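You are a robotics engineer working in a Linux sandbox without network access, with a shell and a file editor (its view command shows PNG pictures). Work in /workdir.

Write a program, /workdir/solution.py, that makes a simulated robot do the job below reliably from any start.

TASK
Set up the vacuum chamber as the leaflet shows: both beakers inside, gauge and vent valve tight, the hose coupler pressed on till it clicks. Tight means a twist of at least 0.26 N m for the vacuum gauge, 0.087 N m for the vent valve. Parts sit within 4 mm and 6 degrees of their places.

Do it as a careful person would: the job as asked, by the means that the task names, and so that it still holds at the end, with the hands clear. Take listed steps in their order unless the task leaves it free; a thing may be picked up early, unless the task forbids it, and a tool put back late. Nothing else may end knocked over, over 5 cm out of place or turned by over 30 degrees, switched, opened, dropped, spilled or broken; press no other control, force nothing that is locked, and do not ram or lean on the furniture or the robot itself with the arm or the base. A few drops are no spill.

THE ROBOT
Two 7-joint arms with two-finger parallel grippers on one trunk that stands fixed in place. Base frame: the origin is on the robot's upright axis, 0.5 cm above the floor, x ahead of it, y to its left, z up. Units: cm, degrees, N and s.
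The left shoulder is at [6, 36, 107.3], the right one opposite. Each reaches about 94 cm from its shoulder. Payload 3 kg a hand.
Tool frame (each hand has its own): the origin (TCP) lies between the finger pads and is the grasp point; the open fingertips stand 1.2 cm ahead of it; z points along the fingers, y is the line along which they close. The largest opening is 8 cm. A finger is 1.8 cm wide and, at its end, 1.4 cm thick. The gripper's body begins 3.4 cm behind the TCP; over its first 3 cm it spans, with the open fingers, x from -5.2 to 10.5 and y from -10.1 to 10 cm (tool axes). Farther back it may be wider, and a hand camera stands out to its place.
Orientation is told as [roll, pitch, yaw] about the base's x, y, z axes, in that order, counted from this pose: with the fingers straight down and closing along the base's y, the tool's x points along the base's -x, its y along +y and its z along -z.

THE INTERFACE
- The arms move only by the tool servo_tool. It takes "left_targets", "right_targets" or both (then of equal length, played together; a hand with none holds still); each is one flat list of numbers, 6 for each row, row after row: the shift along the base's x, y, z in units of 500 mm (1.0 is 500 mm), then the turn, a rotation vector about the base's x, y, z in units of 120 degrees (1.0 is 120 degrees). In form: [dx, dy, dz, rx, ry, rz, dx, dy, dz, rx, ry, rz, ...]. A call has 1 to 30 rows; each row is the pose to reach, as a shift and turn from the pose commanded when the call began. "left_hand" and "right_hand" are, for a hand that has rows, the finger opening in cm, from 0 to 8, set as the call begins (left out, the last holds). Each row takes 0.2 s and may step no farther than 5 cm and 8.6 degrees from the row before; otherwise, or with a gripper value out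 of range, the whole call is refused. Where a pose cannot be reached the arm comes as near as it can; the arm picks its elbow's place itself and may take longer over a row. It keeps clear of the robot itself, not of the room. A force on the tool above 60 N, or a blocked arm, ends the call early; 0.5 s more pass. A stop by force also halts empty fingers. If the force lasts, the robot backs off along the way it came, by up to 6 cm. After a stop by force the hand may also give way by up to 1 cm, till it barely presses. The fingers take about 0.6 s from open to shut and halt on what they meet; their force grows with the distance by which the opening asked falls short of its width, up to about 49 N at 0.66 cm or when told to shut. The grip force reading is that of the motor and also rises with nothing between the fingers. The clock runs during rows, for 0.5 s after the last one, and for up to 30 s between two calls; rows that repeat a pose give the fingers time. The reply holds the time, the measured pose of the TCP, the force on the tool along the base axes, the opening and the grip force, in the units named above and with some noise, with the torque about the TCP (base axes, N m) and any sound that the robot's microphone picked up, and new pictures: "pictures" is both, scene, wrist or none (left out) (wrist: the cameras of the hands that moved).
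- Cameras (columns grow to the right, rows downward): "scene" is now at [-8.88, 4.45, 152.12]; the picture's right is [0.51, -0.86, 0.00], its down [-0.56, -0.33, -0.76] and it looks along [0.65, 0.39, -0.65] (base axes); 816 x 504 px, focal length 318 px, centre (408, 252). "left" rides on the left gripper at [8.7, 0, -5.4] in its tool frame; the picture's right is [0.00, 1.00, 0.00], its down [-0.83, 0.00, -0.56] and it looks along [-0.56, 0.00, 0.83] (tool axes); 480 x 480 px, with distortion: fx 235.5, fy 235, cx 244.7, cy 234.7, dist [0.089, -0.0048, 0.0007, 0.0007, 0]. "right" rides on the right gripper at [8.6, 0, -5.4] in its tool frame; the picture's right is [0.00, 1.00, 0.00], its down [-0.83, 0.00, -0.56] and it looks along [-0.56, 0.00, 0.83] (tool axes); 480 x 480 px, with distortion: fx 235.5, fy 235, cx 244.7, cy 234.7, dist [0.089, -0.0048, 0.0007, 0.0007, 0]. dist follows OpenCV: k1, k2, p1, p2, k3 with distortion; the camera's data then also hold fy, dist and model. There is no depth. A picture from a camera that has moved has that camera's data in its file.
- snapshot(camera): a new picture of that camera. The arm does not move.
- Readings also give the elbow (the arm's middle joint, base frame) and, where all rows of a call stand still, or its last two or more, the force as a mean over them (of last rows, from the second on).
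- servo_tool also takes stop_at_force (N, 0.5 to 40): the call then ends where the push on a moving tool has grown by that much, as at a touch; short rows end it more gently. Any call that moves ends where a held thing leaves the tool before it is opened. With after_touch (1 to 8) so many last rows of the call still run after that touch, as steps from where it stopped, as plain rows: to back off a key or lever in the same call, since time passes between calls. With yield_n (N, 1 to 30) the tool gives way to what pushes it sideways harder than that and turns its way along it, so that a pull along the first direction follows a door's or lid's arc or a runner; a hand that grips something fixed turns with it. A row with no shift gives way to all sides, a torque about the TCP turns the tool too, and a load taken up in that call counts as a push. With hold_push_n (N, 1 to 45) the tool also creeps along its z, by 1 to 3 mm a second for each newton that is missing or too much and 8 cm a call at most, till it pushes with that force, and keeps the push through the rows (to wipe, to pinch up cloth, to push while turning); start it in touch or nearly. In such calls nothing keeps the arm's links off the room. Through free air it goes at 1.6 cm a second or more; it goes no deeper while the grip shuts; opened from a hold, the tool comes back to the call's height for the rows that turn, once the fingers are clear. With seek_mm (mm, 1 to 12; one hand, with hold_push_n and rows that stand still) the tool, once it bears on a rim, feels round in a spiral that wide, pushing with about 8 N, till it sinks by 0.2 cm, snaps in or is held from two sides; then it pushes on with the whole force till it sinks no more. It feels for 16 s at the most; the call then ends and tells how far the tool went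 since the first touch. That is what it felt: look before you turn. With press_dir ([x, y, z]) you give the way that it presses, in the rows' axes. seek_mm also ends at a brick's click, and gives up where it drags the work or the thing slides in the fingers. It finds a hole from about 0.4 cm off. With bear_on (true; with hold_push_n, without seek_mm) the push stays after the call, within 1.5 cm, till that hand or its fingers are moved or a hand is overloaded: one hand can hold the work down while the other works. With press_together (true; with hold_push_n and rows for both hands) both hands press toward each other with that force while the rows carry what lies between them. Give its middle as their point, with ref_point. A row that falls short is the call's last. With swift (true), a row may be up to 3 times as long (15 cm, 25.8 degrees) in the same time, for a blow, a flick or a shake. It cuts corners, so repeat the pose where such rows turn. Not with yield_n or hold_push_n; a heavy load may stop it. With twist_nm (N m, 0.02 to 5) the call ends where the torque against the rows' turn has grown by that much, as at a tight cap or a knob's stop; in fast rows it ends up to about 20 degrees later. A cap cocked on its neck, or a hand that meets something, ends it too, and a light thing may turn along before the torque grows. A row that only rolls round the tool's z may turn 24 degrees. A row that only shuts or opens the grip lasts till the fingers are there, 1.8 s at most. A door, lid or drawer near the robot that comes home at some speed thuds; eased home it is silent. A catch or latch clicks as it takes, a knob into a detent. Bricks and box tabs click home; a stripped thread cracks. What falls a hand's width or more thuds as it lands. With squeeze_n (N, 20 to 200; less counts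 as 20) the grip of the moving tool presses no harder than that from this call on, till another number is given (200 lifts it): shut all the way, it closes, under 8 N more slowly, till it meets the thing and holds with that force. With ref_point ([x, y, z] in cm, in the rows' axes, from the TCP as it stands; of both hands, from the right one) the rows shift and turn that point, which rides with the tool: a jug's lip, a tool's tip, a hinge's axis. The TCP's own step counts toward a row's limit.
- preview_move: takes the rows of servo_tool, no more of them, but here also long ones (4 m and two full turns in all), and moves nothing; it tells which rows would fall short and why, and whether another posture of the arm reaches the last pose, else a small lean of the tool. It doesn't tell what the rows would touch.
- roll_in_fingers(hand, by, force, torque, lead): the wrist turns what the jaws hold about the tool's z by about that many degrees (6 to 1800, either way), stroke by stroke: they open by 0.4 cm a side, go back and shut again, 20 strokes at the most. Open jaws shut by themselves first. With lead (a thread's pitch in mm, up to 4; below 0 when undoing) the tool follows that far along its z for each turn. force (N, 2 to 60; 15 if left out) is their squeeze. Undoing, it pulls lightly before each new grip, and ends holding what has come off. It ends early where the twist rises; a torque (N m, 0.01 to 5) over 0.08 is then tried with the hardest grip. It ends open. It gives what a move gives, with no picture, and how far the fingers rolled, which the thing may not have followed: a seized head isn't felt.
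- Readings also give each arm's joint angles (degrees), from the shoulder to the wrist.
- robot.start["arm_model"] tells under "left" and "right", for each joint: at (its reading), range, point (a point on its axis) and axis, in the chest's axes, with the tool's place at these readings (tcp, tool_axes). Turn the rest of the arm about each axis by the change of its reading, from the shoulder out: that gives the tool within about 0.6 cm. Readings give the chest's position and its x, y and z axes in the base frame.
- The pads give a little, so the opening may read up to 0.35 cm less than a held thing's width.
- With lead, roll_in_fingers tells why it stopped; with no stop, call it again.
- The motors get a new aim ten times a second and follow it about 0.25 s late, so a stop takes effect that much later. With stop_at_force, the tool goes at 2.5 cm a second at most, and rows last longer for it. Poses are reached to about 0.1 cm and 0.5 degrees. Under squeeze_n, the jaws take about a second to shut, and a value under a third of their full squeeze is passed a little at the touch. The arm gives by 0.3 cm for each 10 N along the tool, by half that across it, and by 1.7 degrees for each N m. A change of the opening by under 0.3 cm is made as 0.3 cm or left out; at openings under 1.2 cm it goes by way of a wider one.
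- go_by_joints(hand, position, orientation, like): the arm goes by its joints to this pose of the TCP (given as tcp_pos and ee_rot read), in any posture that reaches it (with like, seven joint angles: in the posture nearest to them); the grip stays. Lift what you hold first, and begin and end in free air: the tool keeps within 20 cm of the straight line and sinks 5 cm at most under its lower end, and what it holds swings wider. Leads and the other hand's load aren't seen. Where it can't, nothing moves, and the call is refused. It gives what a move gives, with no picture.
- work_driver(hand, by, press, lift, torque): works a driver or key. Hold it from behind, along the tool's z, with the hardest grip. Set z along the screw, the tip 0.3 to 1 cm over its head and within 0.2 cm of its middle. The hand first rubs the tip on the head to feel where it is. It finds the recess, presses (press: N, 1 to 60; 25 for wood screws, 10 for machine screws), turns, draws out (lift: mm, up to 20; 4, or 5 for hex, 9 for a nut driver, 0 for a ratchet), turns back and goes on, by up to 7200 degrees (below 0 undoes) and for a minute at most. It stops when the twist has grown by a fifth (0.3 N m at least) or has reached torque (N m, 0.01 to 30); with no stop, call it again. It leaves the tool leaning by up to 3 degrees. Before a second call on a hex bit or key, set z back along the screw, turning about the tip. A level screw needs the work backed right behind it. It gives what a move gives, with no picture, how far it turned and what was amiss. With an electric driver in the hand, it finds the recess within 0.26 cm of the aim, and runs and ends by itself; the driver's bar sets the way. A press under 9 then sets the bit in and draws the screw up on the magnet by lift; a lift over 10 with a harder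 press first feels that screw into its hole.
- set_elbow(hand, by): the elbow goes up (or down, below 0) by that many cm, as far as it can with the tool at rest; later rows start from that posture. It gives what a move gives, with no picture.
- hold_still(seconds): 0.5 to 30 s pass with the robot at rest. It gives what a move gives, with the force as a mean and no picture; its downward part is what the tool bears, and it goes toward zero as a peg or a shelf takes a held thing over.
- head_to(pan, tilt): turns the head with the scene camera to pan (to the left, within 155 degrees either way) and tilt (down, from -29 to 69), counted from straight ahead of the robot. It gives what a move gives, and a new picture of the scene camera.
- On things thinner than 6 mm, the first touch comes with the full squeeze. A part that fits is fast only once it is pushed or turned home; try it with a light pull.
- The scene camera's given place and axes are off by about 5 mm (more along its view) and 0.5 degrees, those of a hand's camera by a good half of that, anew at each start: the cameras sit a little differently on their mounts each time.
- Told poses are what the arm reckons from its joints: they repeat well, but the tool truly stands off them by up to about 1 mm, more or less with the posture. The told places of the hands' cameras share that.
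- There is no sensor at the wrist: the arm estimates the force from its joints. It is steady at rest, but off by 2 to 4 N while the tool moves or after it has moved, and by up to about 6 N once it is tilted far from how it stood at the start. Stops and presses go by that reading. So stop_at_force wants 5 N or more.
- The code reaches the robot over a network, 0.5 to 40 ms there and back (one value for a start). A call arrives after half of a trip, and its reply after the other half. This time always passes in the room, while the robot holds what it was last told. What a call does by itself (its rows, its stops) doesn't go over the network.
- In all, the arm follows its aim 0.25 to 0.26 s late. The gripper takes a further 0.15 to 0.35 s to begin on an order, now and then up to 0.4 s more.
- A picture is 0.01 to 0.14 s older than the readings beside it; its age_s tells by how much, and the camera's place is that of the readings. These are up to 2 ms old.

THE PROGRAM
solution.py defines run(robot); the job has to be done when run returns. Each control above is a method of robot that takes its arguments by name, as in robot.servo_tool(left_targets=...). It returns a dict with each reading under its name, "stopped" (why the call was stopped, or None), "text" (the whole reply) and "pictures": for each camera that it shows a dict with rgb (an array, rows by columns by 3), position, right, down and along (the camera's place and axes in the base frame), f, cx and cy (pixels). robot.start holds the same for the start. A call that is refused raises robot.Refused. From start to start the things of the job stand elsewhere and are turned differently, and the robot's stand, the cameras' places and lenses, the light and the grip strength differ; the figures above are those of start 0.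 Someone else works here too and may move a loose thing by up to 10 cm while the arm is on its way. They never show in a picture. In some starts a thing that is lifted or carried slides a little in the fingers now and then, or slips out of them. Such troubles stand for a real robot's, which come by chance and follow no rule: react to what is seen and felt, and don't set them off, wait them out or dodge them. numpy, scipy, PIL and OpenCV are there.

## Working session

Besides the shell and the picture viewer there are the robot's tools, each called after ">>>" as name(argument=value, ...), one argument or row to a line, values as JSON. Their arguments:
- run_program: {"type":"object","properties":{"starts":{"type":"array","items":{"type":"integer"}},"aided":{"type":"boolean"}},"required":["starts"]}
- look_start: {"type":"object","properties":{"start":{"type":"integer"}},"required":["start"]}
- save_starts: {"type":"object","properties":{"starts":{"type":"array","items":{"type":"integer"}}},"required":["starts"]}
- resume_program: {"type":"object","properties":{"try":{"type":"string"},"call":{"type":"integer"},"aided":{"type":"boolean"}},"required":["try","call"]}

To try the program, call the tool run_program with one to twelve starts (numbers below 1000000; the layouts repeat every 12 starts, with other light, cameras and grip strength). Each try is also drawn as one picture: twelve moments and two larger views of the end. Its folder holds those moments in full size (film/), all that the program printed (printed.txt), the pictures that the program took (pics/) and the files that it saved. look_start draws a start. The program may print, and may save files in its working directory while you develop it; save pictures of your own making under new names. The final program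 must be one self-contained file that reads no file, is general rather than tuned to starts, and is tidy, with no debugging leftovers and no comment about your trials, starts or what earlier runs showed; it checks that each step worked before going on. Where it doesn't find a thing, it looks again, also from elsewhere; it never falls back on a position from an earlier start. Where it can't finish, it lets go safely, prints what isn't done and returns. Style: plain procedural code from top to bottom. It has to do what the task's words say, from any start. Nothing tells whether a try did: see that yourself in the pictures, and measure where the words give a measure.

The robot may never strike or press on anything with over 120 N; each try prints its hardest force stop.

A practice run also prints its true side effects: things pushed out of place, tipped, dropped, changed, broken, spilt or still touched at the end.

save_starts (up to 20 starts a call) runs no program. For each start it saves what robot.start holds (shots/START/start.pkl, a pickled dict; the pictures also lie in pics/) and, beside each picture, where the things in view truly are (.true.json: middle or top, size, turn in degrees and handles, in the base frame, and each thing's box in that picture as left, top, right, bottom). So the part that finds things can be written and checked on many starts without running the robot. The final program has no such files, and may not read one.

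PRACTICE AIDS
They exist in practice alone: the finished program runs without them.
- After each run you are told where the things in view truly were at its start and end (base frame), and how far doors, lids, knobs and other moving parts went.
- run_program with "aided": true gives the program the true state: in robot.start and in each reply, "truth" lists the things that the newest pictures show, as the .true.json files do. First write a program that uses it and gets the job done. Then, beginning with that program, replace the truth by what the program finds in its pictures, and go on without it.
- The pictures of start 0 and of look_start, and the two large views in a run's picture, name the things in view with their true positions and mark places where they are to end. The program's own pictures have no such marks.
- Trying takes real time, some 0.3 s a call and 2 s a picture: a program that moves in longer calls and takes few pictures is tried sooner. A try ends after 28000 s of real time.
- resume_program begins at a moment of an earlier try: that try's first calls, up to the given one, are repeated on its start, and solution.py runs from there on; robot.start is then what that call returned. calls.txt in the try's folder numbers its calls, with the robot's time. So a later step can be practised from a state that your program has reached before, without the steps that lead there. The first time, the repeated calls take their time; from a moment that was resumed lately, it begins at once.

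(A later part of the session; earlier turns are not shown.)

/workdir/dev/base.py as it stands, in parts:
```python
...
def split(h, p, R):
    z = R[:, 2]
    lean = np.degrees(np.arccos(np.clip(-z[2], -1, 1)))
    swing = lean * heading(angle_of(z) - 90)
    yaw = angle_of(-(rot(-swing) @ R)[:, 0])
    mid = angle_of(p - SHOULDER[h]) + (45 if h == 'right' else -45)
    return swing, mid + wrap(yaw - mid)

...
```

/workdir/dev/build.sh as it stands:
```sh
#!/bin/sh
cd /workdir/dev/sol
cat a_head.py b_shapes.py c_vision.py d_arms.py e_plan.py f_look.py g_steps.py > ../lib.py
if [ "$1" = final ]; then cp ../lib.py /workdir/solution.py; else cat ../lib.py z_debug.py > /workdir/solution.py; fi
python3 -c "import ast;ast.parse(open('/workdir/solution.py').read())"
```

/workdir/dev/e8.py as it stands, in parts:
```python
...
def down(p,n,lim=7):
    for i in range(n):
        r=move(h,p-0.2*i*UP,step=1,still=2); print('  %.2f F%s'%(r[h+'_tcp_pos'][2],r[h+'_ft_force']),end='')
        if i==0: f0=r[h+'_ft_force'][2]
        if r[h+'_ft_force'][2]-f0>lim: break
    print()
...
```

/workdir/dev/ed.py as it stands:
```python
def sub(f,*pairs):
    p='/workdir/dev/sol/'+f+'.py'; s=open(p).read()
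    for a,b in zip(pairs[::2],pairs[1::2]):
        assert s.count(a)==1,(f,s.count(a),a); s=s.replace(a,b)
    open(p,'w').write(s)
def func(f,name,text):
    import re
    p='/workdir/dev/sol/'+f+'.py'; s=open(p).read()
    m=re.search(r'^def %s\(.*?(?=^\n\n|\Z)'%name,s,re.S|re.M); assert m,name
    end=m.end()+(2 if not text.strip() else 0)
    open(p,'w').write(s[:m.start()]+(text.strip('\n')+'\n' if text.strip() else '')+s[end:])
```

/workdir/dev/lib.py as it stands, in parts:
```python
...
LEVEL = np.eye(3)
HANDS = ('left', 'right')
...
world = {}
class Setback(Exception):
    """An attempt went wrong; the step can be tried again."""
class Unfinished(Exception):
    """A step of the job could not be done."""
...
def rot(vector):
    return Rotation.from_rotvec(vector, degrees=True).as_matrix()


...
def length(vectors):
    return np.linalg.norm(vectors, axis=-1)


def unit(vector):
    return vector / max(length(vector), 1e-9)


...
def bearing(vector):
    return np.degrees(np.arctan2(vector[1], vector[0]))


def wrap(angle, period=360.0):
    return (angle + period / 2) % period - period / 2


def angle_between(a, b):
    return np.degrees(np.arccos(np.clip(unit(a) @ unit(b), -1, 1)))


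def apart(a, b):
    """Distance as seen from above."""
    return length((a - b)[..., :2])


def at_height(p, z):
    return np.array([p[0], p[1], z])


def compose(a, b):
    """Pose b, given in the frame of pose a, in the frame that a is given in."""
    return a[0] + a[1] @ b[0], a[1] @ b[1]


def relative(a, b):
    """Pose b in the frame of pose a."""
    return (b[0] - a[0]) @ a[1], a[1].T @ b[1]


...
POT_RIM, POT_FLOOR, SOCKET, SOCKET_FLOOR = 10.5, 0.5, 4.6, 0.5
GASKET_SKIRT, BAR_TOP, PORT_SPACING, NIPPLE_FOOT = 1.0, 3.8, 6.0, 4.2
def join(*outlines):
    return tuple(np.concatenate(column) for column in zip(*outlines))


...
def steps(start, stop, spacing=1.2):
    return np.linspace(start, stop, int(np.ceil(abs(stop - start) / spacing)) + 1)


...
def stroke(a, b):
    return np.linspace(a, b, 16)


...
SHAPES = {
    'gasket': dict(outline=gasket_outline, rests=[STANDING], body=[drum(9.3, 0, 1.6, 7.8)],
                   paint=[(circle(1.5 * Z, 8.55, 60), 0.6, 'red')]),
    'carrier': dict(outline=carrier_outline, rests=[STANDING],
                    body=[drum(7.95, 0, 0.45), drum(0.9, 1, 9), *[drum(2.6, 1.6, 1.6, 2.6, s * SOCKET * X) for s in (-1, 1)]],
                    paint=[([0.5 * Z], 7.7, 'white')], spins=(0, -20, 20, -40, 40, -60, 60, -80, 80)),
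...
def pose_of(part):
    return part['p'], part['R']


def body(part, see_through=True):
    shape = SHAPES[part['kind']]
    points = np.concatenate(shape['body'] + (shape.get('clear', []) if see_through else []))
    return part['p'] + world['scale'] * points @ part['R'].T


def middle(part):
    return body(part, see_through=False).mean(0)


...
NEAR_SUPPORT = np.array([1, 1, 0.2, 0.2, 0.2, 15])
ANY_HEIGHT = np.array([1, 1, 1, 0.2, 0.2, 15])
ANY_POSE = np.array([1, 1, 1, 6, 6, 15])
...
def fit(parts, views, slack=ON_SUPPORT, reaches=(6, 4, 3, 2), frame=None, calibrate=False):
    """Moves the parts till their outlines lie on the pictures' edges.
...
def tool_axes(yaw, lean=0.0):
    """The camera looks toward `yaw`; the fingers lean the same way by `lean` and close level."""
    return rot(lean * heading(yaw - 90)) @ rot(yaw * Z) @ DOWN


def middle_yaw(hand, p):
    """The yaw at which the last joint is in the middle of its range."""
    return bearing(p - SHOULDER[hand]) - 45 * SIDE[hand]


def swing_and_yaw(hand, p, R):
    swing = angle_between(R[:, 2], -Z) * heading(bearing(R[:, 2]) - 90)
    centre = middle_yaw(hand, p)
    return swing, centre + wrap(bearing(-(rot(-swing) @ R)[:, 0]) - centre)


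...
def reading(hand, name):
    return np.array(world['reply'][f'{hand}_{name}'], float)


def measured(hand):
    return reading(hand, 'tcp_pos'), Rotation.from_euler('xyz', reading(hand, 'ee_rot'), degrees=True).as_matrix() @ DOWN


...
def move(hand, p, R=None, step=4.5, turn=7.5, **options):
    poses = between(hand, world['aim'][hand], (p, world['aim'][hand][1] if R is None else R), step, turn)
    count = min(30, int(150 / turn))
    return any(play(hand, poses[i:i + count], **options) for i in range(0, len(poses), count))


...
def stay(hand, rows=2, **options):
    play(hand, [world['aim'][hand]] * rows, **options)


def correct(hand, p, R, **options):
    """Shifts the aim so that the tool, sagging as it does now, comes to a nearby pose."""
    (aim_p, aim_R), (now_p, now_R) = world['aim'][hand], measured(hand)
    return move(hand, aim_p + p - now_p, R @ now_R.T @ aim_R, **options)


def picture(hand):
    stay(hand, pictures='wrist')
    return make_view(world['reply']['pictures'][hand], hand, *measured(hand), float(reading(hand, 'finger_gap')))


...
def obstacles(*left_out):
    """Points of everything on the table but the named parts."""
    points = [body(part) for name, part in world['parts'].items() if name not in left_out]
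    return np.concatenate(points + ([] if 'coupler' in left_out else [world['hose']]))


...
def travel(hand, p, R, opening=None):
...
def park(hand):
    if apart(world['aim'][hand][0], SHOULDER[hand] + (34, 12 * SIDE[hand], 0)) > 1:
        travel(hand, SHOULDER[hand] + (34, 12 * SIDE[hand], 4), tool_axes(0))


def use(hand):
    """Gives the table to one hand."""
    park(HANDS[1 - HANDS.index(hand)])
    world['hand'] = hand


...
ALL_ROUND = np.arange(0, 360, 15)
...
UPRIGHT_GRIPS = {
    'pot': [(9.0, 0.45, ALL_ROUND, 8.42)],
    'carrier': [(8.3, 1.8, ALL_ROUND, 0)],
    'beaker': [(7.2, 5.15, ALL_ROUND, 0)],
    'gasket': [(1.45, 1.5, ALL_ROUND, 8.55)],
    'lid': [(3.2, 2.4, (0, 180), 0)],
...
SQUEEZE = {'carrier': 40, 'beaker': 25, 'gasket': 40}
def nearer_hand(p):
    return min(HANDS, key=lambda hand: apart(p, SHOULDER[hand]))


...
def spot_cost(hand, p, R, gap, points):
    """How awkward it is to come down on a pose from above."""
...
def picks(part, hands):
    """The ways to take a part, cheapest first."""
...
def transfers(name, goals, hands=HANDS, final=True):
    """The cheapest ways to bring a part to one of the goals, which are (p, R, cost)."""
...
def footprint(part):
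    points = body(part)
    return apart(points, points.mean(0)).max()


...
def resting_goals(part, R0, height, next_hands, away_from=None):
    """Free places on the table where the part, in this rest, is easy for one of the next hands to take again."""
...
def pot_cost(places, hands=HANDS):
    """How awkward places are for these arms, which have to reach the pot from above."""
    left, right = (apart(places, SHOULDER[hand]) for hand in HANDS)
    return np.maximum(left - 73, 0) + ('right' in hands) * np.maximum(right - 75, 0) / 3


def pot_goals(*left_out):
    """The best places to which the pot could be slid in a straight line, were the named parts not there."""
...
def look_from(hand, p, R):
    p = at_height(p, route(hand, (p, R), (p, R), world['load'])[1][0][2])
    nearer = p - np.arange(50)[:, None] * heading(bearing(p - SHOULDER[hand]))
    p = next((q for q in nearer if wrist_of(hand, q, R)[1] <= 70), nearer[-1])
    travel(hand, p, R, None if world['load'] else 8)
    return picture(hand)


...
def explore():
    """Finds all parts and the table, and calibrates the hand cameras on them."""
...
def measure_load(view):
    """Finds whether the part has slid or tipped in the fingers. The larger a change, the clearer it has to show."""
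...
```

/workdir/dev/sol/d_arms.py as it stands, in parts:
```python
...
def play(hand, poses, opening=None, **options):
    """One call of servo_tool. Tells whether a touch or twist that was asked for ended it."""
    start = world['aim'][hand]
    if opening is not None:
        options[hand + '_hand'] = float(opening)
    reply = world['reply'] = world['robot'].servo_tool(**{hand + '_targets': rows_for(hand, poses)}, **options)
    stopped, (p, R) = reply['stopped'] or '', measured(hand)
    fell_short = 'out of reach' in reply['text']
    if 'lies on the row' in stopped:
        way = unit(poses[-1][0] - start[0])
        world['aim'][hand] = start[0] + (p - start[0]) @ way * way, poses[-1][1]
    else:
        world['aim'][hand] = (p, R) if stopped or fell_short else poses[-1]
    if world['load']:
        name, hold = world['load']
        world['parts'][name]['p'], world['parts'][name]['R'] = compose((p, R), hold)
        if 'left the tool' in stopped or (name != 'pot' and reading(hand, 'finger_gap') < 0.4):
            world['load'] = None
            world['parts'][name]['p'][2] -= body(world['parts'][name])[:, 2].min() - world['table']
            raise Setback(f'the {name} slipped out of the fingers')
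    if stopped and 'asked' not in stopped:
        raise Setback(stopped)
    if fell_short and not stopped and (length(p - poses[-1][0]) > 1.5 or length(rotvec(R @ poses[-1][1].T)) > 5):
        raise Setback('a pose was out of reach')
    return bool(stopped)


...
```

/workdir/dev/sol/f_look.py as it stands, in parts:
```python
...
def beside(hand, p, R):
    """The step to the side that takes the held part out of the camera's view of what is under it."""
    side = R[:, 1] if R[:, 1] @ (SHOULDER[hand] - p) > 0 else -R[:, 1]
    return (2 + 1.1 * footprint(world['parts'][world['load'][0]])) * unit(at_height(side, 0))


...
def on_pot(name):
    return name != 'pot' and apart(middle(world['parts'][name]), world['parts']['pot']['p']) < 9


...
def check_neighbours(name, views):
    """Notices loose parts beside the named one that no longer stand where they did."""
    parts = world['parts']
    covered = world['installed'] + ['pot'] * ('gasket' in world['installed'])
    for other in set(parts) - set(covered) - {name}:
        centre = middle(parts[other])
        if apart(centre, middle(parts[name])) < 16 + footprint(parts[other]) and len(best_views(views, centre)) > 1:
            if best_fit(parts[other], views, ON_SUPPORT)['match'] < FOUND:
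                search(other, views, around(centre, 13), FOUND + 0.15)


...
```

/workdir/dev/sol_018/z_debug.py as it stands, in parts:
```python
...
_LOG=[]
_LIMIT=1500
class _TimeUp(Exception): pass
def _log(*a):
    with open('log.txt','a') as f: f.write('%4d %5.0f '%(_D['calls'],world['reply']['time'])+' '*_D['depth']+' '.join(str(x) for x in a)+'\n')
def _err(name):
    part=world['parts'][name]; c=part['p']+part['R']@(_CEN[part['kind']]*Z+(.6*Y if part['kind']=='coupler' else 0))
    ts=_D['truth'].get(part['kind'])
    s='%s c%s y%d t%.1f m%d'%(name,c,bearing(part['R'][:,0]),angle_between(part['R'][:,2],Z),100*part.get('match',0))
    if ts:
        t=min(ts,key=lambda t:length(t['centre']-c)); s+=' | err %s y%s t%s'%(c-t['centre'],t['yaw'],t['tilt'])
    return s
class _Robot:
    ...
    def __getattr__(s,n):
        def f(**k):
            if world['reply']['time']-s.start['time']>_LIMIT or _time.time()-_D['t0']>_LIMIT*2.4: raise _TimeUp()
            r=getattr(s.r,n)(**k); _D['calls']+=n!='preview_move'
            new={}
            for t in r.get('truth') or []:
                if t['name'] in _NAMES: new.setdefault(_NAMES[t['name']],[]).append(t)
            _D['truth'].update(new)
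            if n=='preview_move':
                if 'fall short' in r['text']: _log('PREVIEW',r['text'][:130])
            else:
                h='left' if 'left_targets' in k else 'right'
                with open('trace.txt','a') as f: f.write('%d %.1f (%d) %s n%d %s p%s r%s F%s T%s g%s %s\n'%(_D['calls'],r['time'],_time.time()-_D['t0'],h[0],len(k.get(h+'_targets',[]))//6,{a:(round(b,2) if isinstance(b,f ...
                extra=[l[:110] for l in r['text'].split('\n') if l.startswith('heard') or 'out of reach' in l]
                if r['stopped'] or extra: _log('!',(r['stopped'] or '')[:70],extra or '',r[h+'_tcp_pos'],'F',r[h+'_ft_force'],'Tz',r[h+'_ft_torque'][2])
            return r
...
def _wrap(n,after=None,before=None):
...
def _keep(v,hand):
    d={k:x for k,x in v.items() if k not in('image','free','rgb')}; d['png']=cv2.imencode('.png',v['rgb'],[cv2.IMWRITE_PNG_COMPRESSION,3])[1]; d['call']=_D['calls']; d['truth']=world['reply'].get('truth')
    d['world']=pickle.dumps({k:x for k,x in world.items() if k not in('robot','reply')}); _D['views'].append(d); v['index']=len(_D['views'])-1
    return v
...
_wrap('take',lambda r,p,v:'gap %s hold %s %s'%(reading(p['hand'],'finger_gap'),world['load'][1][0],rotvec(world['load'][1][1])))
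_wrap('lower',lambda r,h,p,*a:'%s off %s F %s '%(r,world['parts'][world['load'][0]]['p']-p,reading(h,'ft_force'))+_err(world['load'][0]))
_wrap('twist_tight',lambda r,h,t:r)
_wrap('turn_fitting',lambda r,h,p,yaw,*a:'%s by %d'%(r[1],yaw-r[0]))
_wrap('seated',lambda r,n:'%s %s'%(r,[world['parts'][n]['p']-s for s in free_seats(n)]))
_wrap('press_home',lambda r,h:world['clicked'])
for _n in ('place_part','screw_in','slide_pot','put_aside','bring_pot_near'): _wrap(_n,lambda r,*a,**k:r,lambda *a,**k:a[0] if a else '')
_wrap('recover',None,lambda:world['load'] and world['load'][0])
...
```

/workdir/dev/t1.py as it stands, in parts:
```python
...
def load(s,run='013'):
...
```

```bash
cd /workdir/dev; cat > sol/g_steps.py <<'E'
# ---------------------------------------------------------------- taking and setting down

FEELING = ((0, 0), (1, 0), (-1, 0), (0, 1), (0, -1), (2, 0), (-2, 0), (1, 1), (-1, -1), (1, -1), (-1, 1))


def take(plan, views):
    """Closes the fingers on a part, after a last look from just above it."""
    hand, name, parts = plan['hand'], plan['name'], world['parts']
    before = dict(parts[name])
    p, R = plan['grasp']
    use(hand)
    travel(hand, at_height(p, max(p[2] + 4, body(before)[:, 2].max() + 3)), R, plan['opening'])
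    view, trial = picture(hand), dict(before)
    fit([trial], [view], TOUCH_UP, (10, 6, 4, 2))
    if trial['match'] < 0.33 or length(middle(trial) - middle(before)) > 0.5:
        raise Setback(f'the {name} has moved')
    refit(name, views + [view], TOUCH_UP)
    p, R = compose(pose_of(parts[name]), relative(pose_of(before), plan['grasp']))
    if correct(hand, at_height(p, max(p[2], plan['grasp'][0][2] - 0.05)), R, step=0.4, stop_at_force=10):
        raise Setback(f'the fingers met something beside the {name}')
    grip(hand, name, plan['width'])
    world['load'] = name, relative(measured(hand), pose_of(parts[name]))


def grip(hand, name, width):
    stay(hand, 8, opening=0, squeeze_n=SQUEEZE.get(name.split()[-1], 200))
    if not max(width - 0.55, 0.1) < reading(hand, 'finger_gap') < width + 0.3:
        stay(hand, 4, opening=width + 1)
        raise Setback(f'the fingers did not close on the {name}')


def let_go(hand):
    world['load'] = None
    stay(hand, 5, opening=min(reading(hand, 'finger_gap') + 1.1, 8))
    shift(hand, 4 * Z, step=1.0)


def tool_for(p, R):
    """The tool's pose that gives the held part this pose."""
    return compose((p, R), relative(world['load'][1], (0 * Z, LEVEL)))


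def touch_down(hand, p, R):
    """Lowers the held part over a place till it is borne. Gives how high it then stands over that place."""
    part = world['parts'][world['load'][0]]
    correct(hand, *tool_for(at_height(p, part['p'][2]), R), step=0.5)
    if part['p'][2] - p[2] < 2.5 or not shift(hand, (p[2] + 2 - part['p'][2]) * Z, step=0.5, stop_at_force=9):
        shift(hand, (p[2] - 0.9 - part['p'][2]) * Z, step=0.15, stop_at_force=7)
    if part['p'][2] - p[2] < 0.9:
        move(hand, at_height(world['aim'][hand][0], measured(hand)[0][2] - 0.25), step=0.2)
    return part['p'][2] - p[2]


def insert(hand, p, R, tolerance, feel):
    """Lowers the held part into its seat, feeling around where it lands too high. Tells whether it is down."""
    across = unit(at_height(world['aim'][hand][1][:, 1], 0))
    places, heights = [p + feel * (a * np.cross(Z, across) + b * across) for a, b in FEELING], []
    for place in places:
        heights.append(touch_down(hand, place, R))
        if heights[-1] < tolerance:
            return True
        shift(hand, 1.2 * Z, step=0.5)
    return min(heights) < tolerance + 0.12 and touch_down(hand, places[np.argmin(heights)], R) < tolerance + 0.15


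def carry(plan, base=None):
    """Carries the held part over its goal. Gives the goal, measured anew where it belongs to a base."""
    hand, name, parts = plan['hand'], plan['name'], world['parts']
    p, R = plan['goal']
    shift(hand, 2 * Z, step=0.5)
    below = obstacles(name)
    below = below[apart(below, p) < footprint(parts[name]) + 1.5]
    hover = (max(below[:, 2].max(initial=0) - p[2], 0.5) + 2) * Z
    if base:
        offset, (tool_p, tool_R) = relative(pose_of(parts[base]), (p, R)), plan['release']
        views = [look_from(hand, tool_p + beside(hand, tool_p, tool_R) + hover + 4 * Z, tool_R)]
        measure_load(views[0])
        if not refit(base, views):
            views = locate(base, hand)
        p, R = compose(pose_of(parts[base]), offset)
    travel(hand, *tool_for(p + hover, R))
    view = picture(hand)
    measure_load(view)
    if base:
        if not refit(base, views + [view], TOUCH_UP):
            locate(base, hand)
            travel(hand, *tool_for(compose(pose_of(parts[base]), offset)[0] + hover, R))
        p, R = compose(pose_of(parts[base]), offset)
    correct(hand, *tool_for(p + hover, R), step=0.5, turn=4)
    return p, R


def plan_rest(name, ways, away_from=None):
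    """Plans to rest a part on a free place of the table from where it can be brought to its seat."""
    part = world['parts'][name]
    for rest in SHAPES[part['kind']]['rests'] if ways else []:
        plans = transfers(name, ways, resting_goals(part, rest, ways[0]['hand'], placing_hands(name), away_from))
        if plans:
            return plans
    return []


def set_down(plan):
    hand, name = plan['hand'], plan['name']
    if touch_down(hand, *carry(plan)) > 2:
        world['hose'] = np.vstack([world['hose'], middle(world['parts'][name])])
        raise Setback(f'the {name} met something on the table')
    let_go(hand)
    world['parts'][name]['p'], world['parts'][name]['R'] = plan['goal']


def put_aside(name, views, away_from=None):
    """Moves a part to a free place of the table. Tells whether there was a way."""
    plan = first_in_reach(plan_rest(name, picks(world['parts'][name]), away_from))
    if plan:
        take(plan, views)
        set_down(plan)
    return bool(plan)


def recover():
    """After a setback: sets down what the hand still holds, and raises the hand."""
    hand = world['hand']
    for _ in range(4):
        try:
            if world['load'] and world['load'][0] != 'pot':
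                name, part = world['load'][0], world['parts'][world['load'][0]]
                ways = [dict(hand=hand, grasp=measured(hand), width=float(reading(hand, 'finger_gap')), cost=0)]
                as_it_is = part['R'], (part['p'][2] - body(part)[:, 2].min()) / world['scale']
                plans = plan_rest(name, ways) or transfers(name, ways, resting_goals(part, as_it_is, hand, HANDS))
                if plans:
                    travel(hand, *tool_for(plans[0]['goal'][0] + 3 * Z, plans[0]['goal'][1]))
                shift(hand, (world['table'] - 1.5 - body(part)[:, 2].min()) * Z, step=0.3, stop_at_force=8)
            let_go(hand)
            return
        except Setback:
            continue


def attempts(step, *arguments, tries=10):
    """Repeats a step till it tells that its work is done."""
    reason = 'it did not come right'
    for _ in range(tries):
        try:
            if step(*arguments):
                return
        except Setback as setback:
            reason = str(setback)
            print('Trying again:', reason)
            recover()
    raise Unfinished(reason)


# ---------------------------------------------------------------- the steps of the job

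JOB = ('carrier', 'first beaker', 'second beaker', 'gasket', 'lid', 'gauge', 'valve', 'coupler')
TIGHT = {'gauge': 0.26, 'valve': 0.087}
# For each kind of part: what it goes on, the places there, how high it may stand over them, the step of feeling.
SEATS = {
    'carrier': ('pot', [POT_FLOOR * Z], 0.4, 0.25),
    'beaker': ('carrier', [SOCKET_FLOOR * Z + side * SOCKET * X for side in (-1, 1)], 0.45, 0.2),
    'gasket': ('pot', [(POT_RIM - GASKET_SKIRT) * Z], 0.3, 0.18),
    'lid': ('gasket', [GASKET_SKIRT * Z], 0.3, 0.2),
    'gauge': ('lid', [(BAR_TOP - 0.55) * Z], 0.18, 0.12),
    'valve': ('lid', [(BAR_TOP - 0.65) * Z - PORT_SPACING * X], 0.18, 0.12),
    'coupler': ('lid', [NIPPLE_FOOT * Z + PORT_SPACING * X], 0.6, 0.14),
}
# For these steps: the hands that have to reach the pot, and the pot_cost that is easy and that is bearable.
POT_REACH = {'carrier': (['left'], 7, 14), 'beaker': (['left'], 4, 5), 'gasket': (HANDS, 2, 6)}


def free_seats(name):
    parts, kind = world['parts'], world['parts'][name]['kind']
    base, offsets = SEATS[kind][:2]
    seats = [parts[base]['p'] + world['scale'] * parts[base]['R'] @ offset for offset in offsets]
    twins = [parts[other]['p'] for other in world['installed'] if parts[other]['kind'] == kind and other != name]
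    return [seat for seat in seats if all(apart(seat, twin) > 3 for twin in twins)]


def seat_goals(name):
    """The lid's bar goes in line with the beakers, its nipple to the right; the coupler's barb faces the pump."""
    parts, kind = world['parts'], world['parts'][name]['kind']
    if kind == 'carrier':
        spins = [(-90, 0), (90, 0)]
    elif kind == 'lid':
        spins = [(wrap(bearing(parts['first beaker']['p'] - parts['second beaker']['p']) + 90, 180) - 90, 0)]
    elif kind == 'coupler':
        spins = [(world['barb'] - 90 + turn, abs(turn + 20) / 60) for turn in range(-75, 31, 15)]
    else:
        spins = [(spin, 0) for spin in ALL_ROUND]
    return [(seat, rot(spin * Z), cost) for seat in free_seats(name) for spin, cost in spins]


def plans_to_seat(name):
    return transfers(name, [pick for pick in picks(world['parts'][name]) if pick['good']], seat_goals(name))


def seated(name):
    part = world['parts'][name]
    sideways, above = min((apart(part['p'], seat), part['p'][2] - seat[2]) for seat in free_seats(name))
    lean = {'gauge': 10, 'valve': 10, 'beaker': 5, 'coupler': 6}.get(part['kind'], 2)
    return (sideways < (0.5 if part['kind'] == 'beaker' else 0.35) and -0.8 < above < 0.35
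            and angle_between(part['R'][:, 2], Z) < lean and (name != 'coupler' or world['clicked']))


def placing_hands(name):
    """The hands that are best placed to set the part into its seat."""
    points, lean = obstacles(name), 45 * (name in TIGHT)
    p = free_seats(name)[0] + UPRIGHT_GRIPS[world['parts'][name]['kind']][0] * Z
    costs = {hand: min(spot_cost(hand, p, tool_axes(yaw, lean), 4, points) for yaw in ALL_ROUND) for hand in HANDS}
    return [hand for hand in HANDS if costs[hand] <= min(costs.values()) + 1]


def loose_parts():
    return [name for name in JOB[:-1] if name not in world['installed']]


def slide_pot():
    """Draws the pot by its rim over the table, with what stands in it."""
    parts, riders = world['parts'], world['installed']
    views = locate('pot', nearer_hand(parts['pot']['p']))
    check_neighbours('pot', views)
    plan = first_in_reach(transfers('pot', picks(parts['pot']), pot_goals()))
    if not plan:
        raise Setback('there is no way to slide the pot')
    take(plan, views)
    start = parts['pot']['p']
    try:
        if shift(plan['hand'], at_height(plan['goal'][0] - start, 0.1), step=0.5, stop_at_force=30):
            raise Setback('the pot met something')
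    finally:
        parts['pot']['p'], parts['pot']['R'] = at_height(parts['pot']['p'], start[2]), LEVEL
        for name in riders:
            parts[name]['p'] = parts[name]['p'] + parts['pot']['p'] - start
    let_go(plan['hand'])
    measure_contents(locate('pot', plan['hand']))


def measure_contents(views):
    """Finds the carrier and the beakers again in a pot that has moved and turned."""
    parts = world['parts']
    inside = {name: relative(pose_of(parts['carrier']), pose_of(parts[name])) for name in world['installed']}
    if inside:
        parts['carrier']['p'] = at_height(parts['pot']['p'], parts['carrier']['p'][2])
    for name, pose in inside.items():
        parts[name]['p'], parts[name]['R'] = compose(pose_of(parts['carrier']), pose)
        refit(name, views)


def pot_near(hands, easy, bearable):
    """Tells whether the pot is within the hands' reach. If not, slides it nearer or clears its way."""
    parts = world['parts']

    def attainable(*left_out):
        goals = pot_goals(*left_out)
        return goals[0][0] if goals else parts['pot']['p']

    now, best = pot_cost(parts['pot']['p'], hands), pot_cost(attainable(), hands)
    if now <= easy or now <= min(bearable, best + 2):
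        return True
    name = min(loose_parts(), key=lambda name: pot_cost(attainable(name), hands) + footprint(parts[name]) / 4)
    if best > bearable and pot_cost(attainable(name), hands) < best - 1:
        way = (attainable(name) * 2 + parts['pot']['p']) / 3
        if put_aside(name, locate(name, nearer_hand(parts[name]['p'])), way):
            return False
    if best < now - 2:
        slide_pot()
    return best >= now - 2


def make_room(name):
    """Moves the neighbour aside that most keeps the fingers from a part."""
    parts = world['parts']
    freed = {other: len(picks(parts[name], other)) for other in loose_parts()}
    other = max(freed, key=freed.get)
    if freed[other] <= freed.get(name, 0) or not put_aside(other, locate(other, nearer_hand(parts[other]['p'])), parts[name]['p']):
        raise Setback(f'there is no way to take the {name}')


def press_home(hand):
    """Pushes the coupler straight down, ever harder, till it clicks."""
    free = reading(hand, 'ft_force') * (1, 1, 0)
    for _ in range(24):
        force = reading(hand, 'ft_force')
        if world['clicked'] or force[2] > 51:
            break
        shift(hand, 0.008 * (force - free) * (1, 1, 0) - (0.4 if force[2] < 35 else 0.15) * Z, step=0.15)
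    move(hand, *measured(hand), step=0.4)


def place_part(name):
    """One round of bringing a part to its place. Tells whether it is there."""
    parts, kind = world['parts'], world['parts'][name]['kind']
    base, _, tolerance, feel = SEATS[kind]
    if kind in POT_REACH and not on_pot(name) and not pot_near(*POT_REACH[kind]):
        return False
    likely = plans_to_seat(name) or picks(parts[name])
    views = locate(name, likely[0]['hand'] if likely else nearer_hand(parts[name]['p']))
    if seated(name):
        return True
    check_neighbours(name, views)
    plan = first_in_reach(plans_to_seat(name))
    if not plan:
        if not put_aside(name, views):
            make_room(name)
        return False
    take(plan, views)
    hand = plan['hand']
    if not insert(hand, *carry(plan, base), tolerance, feel):
        raise Setback(f'the {name} did not go into its place')
    if kind == 'coupler':
        press_home(hand)
    let_go(hand)
    views = locate(name, hand)
    if kind not in ('gasket', 'lid'):
        refit(base, views)
    return seated(name)


def twist_tight(hand, needed):
    """Turns on in small steps. Tells whether the twist, read against the relaxed wrist, is well over what is needed."""
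    p = world['aim'][hand][0]
    for _ in range(5):
        move(hand, p, rot(-2 * Z) @ measured(hand)[1], turn=1.1)
        loaded = reading(hand, 'ft_torque')[2]
        move(hand, p, measured(hand)[1])
        twist = loaded - reading(hand, 'ft_torque')[2]
        if not needed + 0.1 < twist < needed + 0.28:
            break
    return twist > needed + 0.1


def turn_fitting(hand, name, p, yaw, end):
    """One stroke with the fitting in the fingers, bearing down so that the lid does not turn along.

    Gives the yaw that was reached and whether the fitting is tight.
    """
    slow = world['turned'][name] + yaw - end > 950
    pace, push = (1.5, 1.0 if name == 'gauge' else 0.5) if slow else (5, 0.3)
    for _ in range(12):
        move(hand, p - push * Z, step=0.3)
        before = reading(hand, 'ft_torque')[2]
        stopped = move(hand, p - push * Z, tool_axes(max(end, yaw - min(95, 28 * pace))), turn=pace, twist_nm=0.35)
        tight = False
        if stopped or reading(hand, 'ft_torque')[2] - before > 0.3:
            pace, push = 1.5, 1.0 if name == 'gauge' else 0.5
            move(hand, p - push * Z, measured(hand)[1], step=0.3)
            tight = twist_tight(hand, TIGHT[name])
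        yaw += wrap(bearing(-measured(hand)[1][:, 0]) - yaw)
        if tight or yaw < end + 2:
            break
    return yaw, tight


def screw_in(name):
    """Screws the fitting that stands in its port tight, stroke by stroke. Tells whether it is."""
    parts = world['parts']
    hand = nearer_hand(parts[name]['p'])
    refit('lid', locate(name, hand))
    if not seated(name):
        return False
    part = parts[name]
    height, width = world['scale'] * np.array(UPRIGHT_GRIPS[name][:2])
    p = at_height(free_seats(name)[0], part['p'][2] + height)
    centre = middle_yaw(hand, p)
    if name == 'gauge':
        end, opening = centre - 90, 6.4
    else:
        end, opening = centre - 50 + wrap(bearing(parts['lid']['R'][:, 0]) - centre, 180), width + 0.8
    for count in range(10 if name == 'gauge' else 17):
        start = end + (20 + (bearing(part['R'][:, 0]) - end - 20) % 180 if name == 'gauge' else 100)
        if count:
            move(hand, p, tool_axes(start))
        else:
            travel(hand, p + 4 * Z, tool_axes(start), opening)
            if move(hand, p, step=0.4, stop_at_force=10):
                raise Setback(f'the fingers met something beside the {name}')
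        grip(hand, name, width)
        p = at_height((p + measured(hand)[0]) / 2, p[2])
        yaw, tight = turn_fitting(hand, name, p, start, end)
        world['turned'][name] += start - yaw
        p = p - (start - yaw) / 360 * 0.11 * Z
        part.update(p=p - height * Z, R=rot(yaw * Z))
        move(hand, p, measured(hand)[1], step=0.3)
        stay(hand, 5, opening=opening)
        if tight:
            break
    shift(hand, 4 * Z, step=1.0)
    refit('lid', locate(name, hand))
    return tight and seated(name)


def fit_fitting(name):
    """One round of setting a fitting into its port and screwing it tight. Tells whether it is."""
    if apart(world['parts'][name]['p'], free_seats(name)[0]) > 1.5:
        world['turned'][name] = 0
    return (world['turned'][name] or place_part(name)) and screw_in(name)


def run(robot):
    world.update(robot=robot, reply=robot.start, parts={}, installed=[], turned={}, clicked=False, load=None,
                 hand='left', table=74.0, scale=1.0, grey={}, mount={hand: np.zeros(6) for hand in HANDS},
                 hose=np.empty((0, 3)))
    world['aim'] = {hand: measured(hand) for hand in HANDS}
    try:
        explore()
        world['barb'] = bearing(world['parts']['coupler']['R'][:, 1])
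        for name in JOB:
            attempts(fit_fitting if name in TIGHT else place_part, name)
            world['installed'].append(name)
        print('The chamber is set up.')
    except (Unfinished, Setback) as trouble:
        print(f'Stopped: {trouble}. Not done:', ', '.join(name for name in JOB if name not in world['installed']))
        recover()
    for hand in HANDS:
        try:
            park(hand)
        except Setback as trouble:
            print(f'The {hand} hand is not back at its side: {trouble}.')
E
python3 - <<'E'
from ed import *
sub('f_look',"""    for other in set(parts) - set(covered) - {name}:
""","""    for other in sorted(set(parts) - {name, *covered}):
""")
sub('c_vision',"ANY_HEIGHT = np","TOUCH_UP = np.array([0.4, 0.4, 0.04, 0.2, 0.2, 3])\nANY_HEIGHT = np")
sub('d_arms',"""        if 'left the tool' in stopped or""","""        world['clicked'] |= name == 'coupler' and any(sound in reply['text'] for sound in ('snap', 'click'))
        if 'left the tool' in stopped or""")
sub('z_debug',"_LIMIT=1500","_LIMIT=2200","not in('image','free','rgb')","not in('image','free','rgb','contrast','held')",
"""_wrap('lower',lambda r,h,p,*a:'%s off %s F %s '%(r,world['parts'][world['load'][0]]['p']-p,reading(h,'ft_force'))+_err(world['load'][0]))""",
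"""_wrap('touch_down',lambda r,h,p,*a:'%.2f off %s F %s '%(r,(world['parts'][world['load'][0]]['p']-p)[:2],reading(h,'ft_force')))
_wrap('insert',lambda r,h,p,*a:'%s off %s '%(r,world['parts'][world['load'][0]]['p']-p)+_err(world['load'][0]))""",
"lambda r,h,p,yaw,*a:'%s by %d'%(r[1],yaw-r[0])","lambda r,h,n,p,yaw,*a:'%s by %d to %d'%(r[1],yaw-r[0],world['turned'][n]+yaw-r[0])",
"'bring_pot_near'","'pot_near','make_room'",
"h='left' if 'left_targets' in k else 'right'","h=k.get('hand') or ('left' if 'left_targets' in k else 'right')\n                if n!='servo_tool': _log(n,world['reply'][h+'_joint angles'],'->',r[h+'_joint angles'])",
"g%s %s\\n'%","g%s %s J%s\\n'%","(r['stopped'] or '')[:18]))","(r['stopped'] or '')[:18],[int(j) for j in r[h+'_joint angles']]))")
E
./build.sh; python3 -c "
import pickle;d=pickle.load(open('/workdir/shots/0/start.pkl','rb'));print(list(d))"; python3 -m pyflakes lib.py 2>&1 | head
cat > t9.py <<'E'
import pickle,time,copy,sys
exec(open('lib.py').read())
np.set_printoptions(precision=0,suppress=True,linewidth=200)
W=pickle.load(open('worlds.pkl','rb')); out=[]
def pl(p):
    f=lambda q:'y%d l%d'%(swing_and_yaw(p['hand'],*q)[1],angle_between(q[1][:,2],-Z))
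    return '%s %s %.1f'%(p['name'][:5],p['hand'][0],p['total'])
def first_in_reach(P): return P[0] if P else None
def locate(*a): return []
def check_neighbours(*a): pass
def refit(*a): return True
def take(plan,v):
    out.append(pl(plan)); world['plan']=plan
def land(*a):
    p=world['plan']; world['parts'][p['name']].update(p=p['goal'][0],R=p['goal'][1]); world['clicked']=True; return True
insert=land
def set_down(p): out[-1]='ASIDE '+out[-1]; land()
def carry(p,b=None): return p['goal']
def shift(*a,**k): land(); out[-1]='SLIDE %s'%world['parts']['pot']['p'][:2]
def let_go(h): pass
press_home=let_go
def recover(): pass
def dry(job=JOB):
    world['barb'] = bearing(world['parts']['coupler']['R'][:, 1]); out.clear()
    for name in job:
        attempts(place_part,name); world['installed'].append(name)
if __name__=='__main__':
  for s,w in W.items():
    world.clear(); world.update(copy.deepcopy(w)); world.update(installed=[],clicked=False); t0=time.time()
    try: dry()
    except Unfinished as e: out.append('FAIL %s'%e)
    print(s%12,' | '.join(out),'%.0fs'%(time.time()-t0))
E
python3 t9.py
```

```text
['stopped', 'text', 'time', 'left_tcp_pos', 'left_ee_rot', 'left_ft_force', 'left_ft_torque', 'left_finger_gap', 'left_grip_force', 'left_joint angles', 'left_elbow', 'right_tcp_pos', 'right_ee_rot', 'right_ft_force', 'right_ft_torque', 'right_finger_gap', 'right_grip_force', 'right_joint angles', 'right_elbow', 'chest position', 'chest axes', 'head pan, tilt', 'pictures', 'arm_model']
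python3.13: No module named pyflakes
0 carri l 1.6 | first l 2.5 | secon l 2.4 | SLIDE [60. 31.] | gaske l 1.4 | lid l 1.5 | gauge l 3.4 | ASIDE valve l 3.7 | valve l 2.0 | coupl r 4.8 18s
1 carri l 7.8 | SLIDE [66. 12.] | first l 2.7 | secon l 2.6 | gaske l 1.4 | lid r 1.4 | ASIDE gauge r 5.4 | gauge r 3.1 | ASIDE valve r 6.2 | valve l 2.4 | coupl r 2.5 17s
2 SLIDE [78.  8.] | carri l 1.9 | SLIDE [67. 11.] | first l 2.7 | secon l 2.4 | gaske l 1.4 | lid r 1.5 | ASIDE gauge r 5.2 | gauge l 2.8 | valve r 4.9 | coupl r 2.4 16s
3 SLIDE [77.  9.] | carri l 1.2 | first l 3.3 | secon l 3.7 | SLIDE [64. 13.] | gaske l 1.6 | lid r 1.1 | ASIDE gauge r 5.6 | gauge r 2.9 | ASIDE valve r 8.0 | valve l 2.0 | coupl r 2.5 16s
4 carri l 2.3 | SLIDE [64. 21.] | first l 2.8 | secon l 3.8 | gaske l 1.4 | lid l 2.5 | ASIDE gauge r 6.4 | gauge r 2.8 | ASIDE valve r 7.6 | valve l 2.0 | coupl r 3.7 17s
5 SLIDE [79.  3.] | carri l 3.4 | SLIDE [65. 11.] | first l 3.5 | secon l 2.7 | gaske l 1.4 | lid r 0.9 | gauge r 2.7 | ASIDE valve r 6.2 | valve l 2.1 | coupl r 2.0 16s
6 ASIDE secon l 3.0 | SLIDE [74.  7.] | carri l 1.1 | first l 5.9 | secon l 2.5 | SLIDE [67. 11.] | gaske l 1.4 | lid l 1.2 | ASIDE gauge r 7.9 | gauge l 2.8 | valve r 4.6 | coupl r 2.4 15s
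7 SLIDE [78.  4.] | carri l 2.4 | SLIDE [66.  9.] | first l 3.1 | secon l 2.7 | gaske l 1.4 | lid r 0.9 | ASIDE gauge r 5.4 | gauge r 3.0 | ASIDE valve r 9.0 | valve l 2.4 | coupl r 2.4 18s
8 carri l 2.4 | SLIDE [65. 21.] | first l 3.0 | ASIDE secon l 4.4 | secon l 2.4 | gaske l 1.4 | lid l 1.9 | ASIDE gauge r 5.1 | gauge r 2.9 | valve l 2.0 | coupl r 3.7 19s
9 SLIDE [75.  0.] | carri l 1.8 | first l 3.9 | SLIDE [71. 14.] | secon l 3.3 | SLIDE [68.  6.] | gaske l 1.4 | lid r 1.2 | ASIDE gauge r 5.0 | gauge l 2.7 | valve r 3.6 | coupl r 2.8 17s
10 carri l 1.7 | first l 2.8 | secon l 2.4 | SLIDE [59. 29.] | gaske l 1.4 | lid l 1.5 | ASIDE gauge l 4.7 | gauge l 2.6 | ASIDE valve r 7.7 | valve l 2.0 | coupl r 4.2 17s
11 SLIDE [76. 14.] | carri l 1.1 | first l 4.3 | secon l 4.5 | SLIDE [65. 19.] | gaske l 1.4 | lid l 1.2 | ASIDE gauge r 5.2 | gauge r 2.9 | ASIDE valve r 5.3 | valve l 2.0 | coupl r 3.6 15s
```

```bash
cd /workdir/dev; cat ../runs/01[5-8]*/log.txt | grep -o "heard: [a-z ,]*" | sort | uniq -c; python3 - <<'E'
from ed import *
sub('g_steps',"""    lean = {'gauge': 10, 'valve': 10, 'beaker': 5, 'coupler': 6}.get(part['kind'], 2)
    return (sideways < (0.5 if part['kind'] == 'beaker' else 0.35) and -0.8 < above < 0.35
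            and angle_between(part['R'][:, 2], Z) < lean and (name != 'coupler' or world['clicked']))
""","""    if name == 'coupler':
        return world['clicked'] and sideways < 0.8
    play_in_seat, lean = (0.5, 5) if part['kind'] == 'beaker' else (0.35, 10 if name in TIGHT else 2)
    return sideways < play_in_seat and -0.8 < above < 0.35 and angle_between(part['R'][:, 2], Z) < lean
""")
E
./build.sh
```

```text
      3 heard: snap
      3 heard: thud
      1 heard: thud, thud, thud, thud
```

>>> run_program(
  starts=[60,61],
  aided=true,
)

```text
start 60: the program ran to its end; ended at 1113 s after 506 calls; force stops 0; side effects: none; picture: runs/019_start60/film.png
truly, at the start (base frame, cm): vacuum pot middle [78.7, 37.2, 78.7], turned 113.0 degrees; cup carrier middle [56.3, 40.8, 78.0], turned 91.0 degrees; silicone beaker middle [67.0, 54.8, 77.5], turned -79.0 degrees; silicone beaker middle [75.3, 60.6, 77.5], turned 159.0 degrees; rim gasket middle [52.8, 68.3, 74.3], turned 10.0 degrees; chamber lid middle [65.8, 10.9, 76.5], turned -72.0 degrees; vacuum gauge middle [60.4, -15.2, 74.6], turned -43.0 degrees; vent valve middle [59.1, -5.9, 75.0], turned -41.0 degrees; hose coupler middle [72.4, -17.8, 77.5], turned -85.0 degrees; fittings holder middle [71.2, -11.1, 75.3], turned -85.0 degrees
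truly, at the end (base frame, cm): vacuum pot middle [60.2, 32.3, 78.7], turned 114.0 degrees; cup carrier middle [60.4, 32.4, 78.5], turned 91.0 degrees; silicone beaker middle [60.5, 37.1, 78.5], turned -79.0 degrees; silicone beaker middle [60.6, 27.8, 78.5], turned 160.0 degrees; rim gasket middle [60.2, 32.4, 83.8], turned 12.0 degrees; chamber lid middle [60.3, 32.4, 87.0], turned -90.0 degrees; vacuum gauge middle [60.3, 32.4, 90.4], turned -32.0 degrees; vent valve middle [60.4, 38.4, 89.2], turned 80.0 degrees; hose coupler middle [60.9, 26.6, 90.2], turned -69.0 degrees
Trying again: the carrier has moved
The chamber is set up.
cpu 54 s, real 1175 s, 92 pictures

start 61: the program ran to its end; ended at 1246 s after 572 calls; force stops 0; side effects: none; picture: runs/019_start61/film.png
truly, at the start (base frame, cm): vacuum pot middle [87.6, 8.5, 78.7], turned -82.0 degrees; cup carrier middle [64.9, 11.3, 78.0], turned 13.0 degrees; silicone beaker middle [74.2, 27.2, 77.5], turned -54.0 degrees; silicone beaker middle [81.8, 44.0, 77.5], turned 178.0 degrees; rim gasket middle [65.9, 42.9, 74.3], turned -78.0 degrees; chamber lid middle [70.3, -8.5, 76.5], turned -83.0 degrees; vacuum gauge middle [77.9, -39.8, 74.6], turned -21.0 degrees; vent valve middle [65.9, -24.6, 75.0], turned 81.0 degrees; hose coupler middle [76.5, -34.2, 77.5], turned -87.0 degrees; fittings holder middle [75.6, -27.4, 75.3], turned -87.0 degrees
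truly, at the end (base frame, cm): vacuum pot middle [66.6, 13.1, 78.7], turned -79.0 degrees; cup carrier middle [66.8, 13.2, 78.5], turned -87.0 degrees; silicone beaker middle [67.0, 8.7, 78.5], turned -41.0 degrees; silicone beaker middle [66.8, 17.7, 78.5], turned 176.0 degrees; rim gasket middle [66.7, 13.1, 83.8], turned -74.0 degrees; chamber lid middle [66.8, 13.2, 87.0], turned -88.0 degrees; vacuum gauge middle [66.8, 13.2, 90.4], turned 73.0 degrees; vent valve middle [66.7, 19.2, 89.2], turned 104.0 degrees; hose coupler middle [67.5, 6.9, 90.2], turned -118.0 degrees
The chamber is set up.
cpu 62 s, real 1232 s, 105 pictures
```

View /workdir/runs/019_start60/film.png

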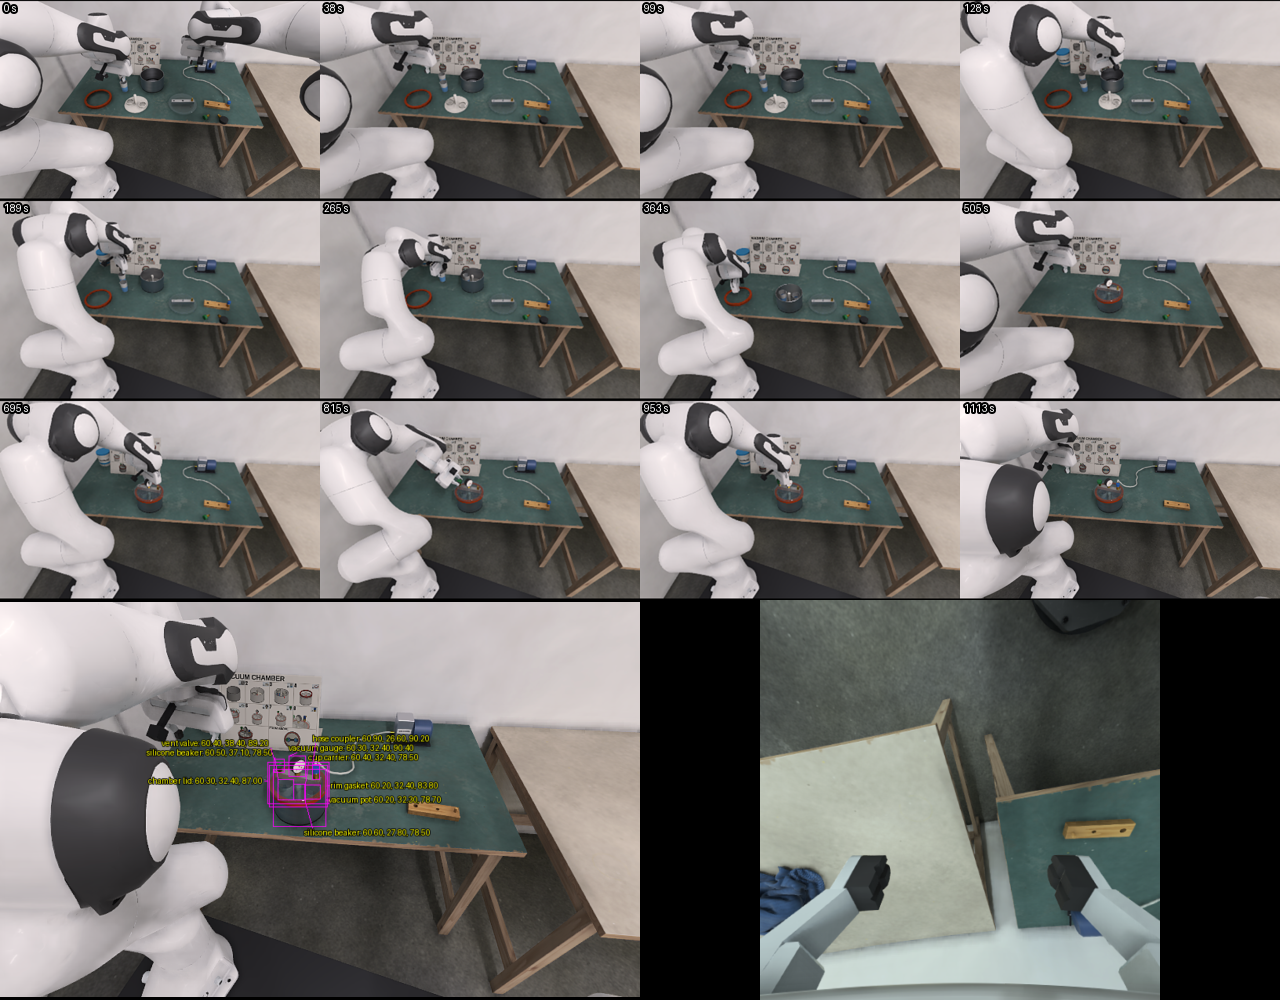

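```bash
cd /workdir/dev; for s in 60 61; do ./lg 019 $s | grep -E "touch_down|insert|twist_tight|turn_fitting -> True|RAISED|go_by|heard" | sed 's/ c\[[^]]*\]//'| cut -c1-120; done
```

```text
 40 113 take RAISED the carrier has moved
 40 113 place_part RAISED the carrier has moved
 67 167 touch_down -> 0.03 off [0.07 -0.03] F [0.9 0.3 3.4] 
 67 167 insert -> True off [0.07 -0.03 0.03] carrier y-90 t0.2 m89 | err [-0. -0.03 0.03] y90.0 t0
 93 227 touch_down -> 0.02 off [0. 0.05] F [0.6 -1.1 4.3] 
 93 227 insert -> True off [0. 0.05 0.02] first beaker y14 t0.1 m73 | err [0.01 0.05 -0.03] y-79.0 t0
 119 285 touch_down -> 0.05 off [0.02 0.03] F [-0.4 0.5 2.5] 
 119 285 insert -> True off [0.02 0.03 0.05] second beaker y14 t0.3 m73 | err [0.06 0.05 -0.02] y159.0 t0
 162 382 touch_down -> -0.24 off [-0.03 -0.03] F [-4.5 -1.1 5.1] 
 162 382 insert -> True off [-0.03 -0.03 -0.24] gasket y0 t0.4 m50 | err [-0.12 -0.14 -0.56] y14.0 t3
 188 430 touch_down -> 0.07 off [0.01 -0.] F [-0.8 -2.3 -3.] 
 188 430 insert -> True off [0.01 -0. 0.07] lid y-87 t0.1 m84 | err [-0.02 -0.06 -0.06] y-88.0 t0
 215 490 touch_down -> -0.03 off [0.04 0.] F [-4.4 0.7 3.6] 
 215 490 insert -> True off [0.04 0. -0.03] gauge y-30 t0.5 m79 | err [0.09 -0. -0.] y-30.0 t0
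 220 500 go_by_joints [-142.0, 53.4, 134.9, 143.7, -34.9, 81.6, 13.0] -> [-19.9, -35.5, 0.3, 146.2, 0.4, 69.2, -20.0]
 299 698 twist_tight -> True
 299 698 turn_fitting -> True by 72 to 1080
 325 761 touch_down -> 0.01 off [0.04 -0.] F [-1.5 -0.1 4.4] 
 348 816 touch_down -> -0.07 off [0.01 0.03] F [-0.6 -2.2 5.1] 
 348 816 insert -> True off [0.01 0.03 -0.07] valve y0 t0.0 m72 | err [-0.01 0.05 -0.1] y81.0 t0
 452 1028 twist_tight -> True
 452 1028 turn_fitting -> True by 82 to 1080
 480 1088 touch_down -> 0.10 off [0.01 0.06] F [-1.3 -1.2 2.7] 
 480 1088 insert -> True off [0.01 0.06 0.1] coupler y-69 t0.1 m81 | err [0.13 0.14 -0.12] y-70.0 t1
 487 1095 ! ['heard: snap'] [60.35, 26.51, 91.56] F [-3.4, -6.7, 38.6] Tz -0.03
 54 141 touch_down -> 0.09 off [0.04 0.03] F [-1.6 2.5 5.] 
 54 141 insert -> True off [0.04 0.03 0.09] carrier y-89 t0.1 m87 | err [0.03 0.01 0.11] y-90.0 t0
 99 242 touch_down -> 0.09 off [0.07 -0.03] F [-1.8 0.9 5.9] 
 99 242 insert -> True off [0.07 -0.03 0.09] first beaker y13 t0.2 m68 | err [0.02 0.04 0.04] y177.0 t0
 125 298 touch_down -> 0.10 off [-0.08 -0.04] F [-2.3 -1.3 7.1] 
 125 298 insert -> True off [-0.08 -0.04 0.1] second beaker y29 t0.3 m62 | err [0.01 -0.12 0.01] y-40.0 t1
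 151 354 touch_down -> -0.28 off [-0.02 -0.08] F [-0.8 1. 5.7] 
 151 354 insert -> True off [-0.02 -0.08 -0.28] gasket y15 t0.4 m58 | err [-0.07 -0.18 -0.56] y-74.0 t2
 177 403 touch_down -> -0.23 off [0.08 -0.09] F [-2.9 1.7 5.9] 
 177 403 insert -> True off [0.08 -0.09 -0.23] gasket y14 t0.5 m58 | err [0.19 -0.1 -0.61] y-72.0 t3
 204 458 touch_down -> 0.03 off [-0.03 0.01] F [-4.2 -4.1 1.4] 
 204 458 insert -> True off [-0.03 0.01 0.03] lid y-84 t0.0 m82 | err [-0.03 -0.04 -0.02] y-85.0 t0
 231 510 touch_down -> 0.08 off [-0.05 0.01] F [1.3 -1.1 -5.4] 
 231 510 insert -> True off [-0.05 0.01 0.08] lid y-86 t0.2 m84 | err [-0. -0.07 0.] y-87.0 t0
 256 577 touch_down -> 0.16 off [0.13 -0.02] F [-2.8 -0.1 3.4] 
 280 628 touch_down -> 0.04 off [0.04 0.07] F [-4.2 -0.7 6.6] 
 280 628 insert -> True off [0.04 0.07 0.04] gauge y74 t0.5 m82 | err [0.09 0.03 0.12] y74.0 t0
 358 816 twist_tight -> True
 358 816 turn_fitting -> True by 131 to 1080
 385 881 touch_down -> -0.04 off [0.02 -0.01] F [-2. -1.3 4.7] 
 409 941 touch_down -> 0.07 off [-0.03 -0.07] F [-1.4 -2.8 8.7] 
 409 941 insert -> True off [-0.03 -0.07 0.07] valve y0 t0.4 m59 | err [0. -0.15 0.1] y105.0 t0
 513 1158 twist_tight -> True
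 513 1158 turn_fitting -> True by 82 to 1082
 541 1220 touch_down -> 0.15 off [0.03 0.03] F [-2.1 -1.9 3.] 
 541 1220 insert -> True off [0.03 0.03 0.15] coupler y-117 t0.2 m64 | err [0.07 0. 0.04] y-118.0 t1
 549 1228 ! ['heard: snap'] [67.04, 7.19, 91.6] F [-4.4, -3.9, 38.7] Tz 0.05
```

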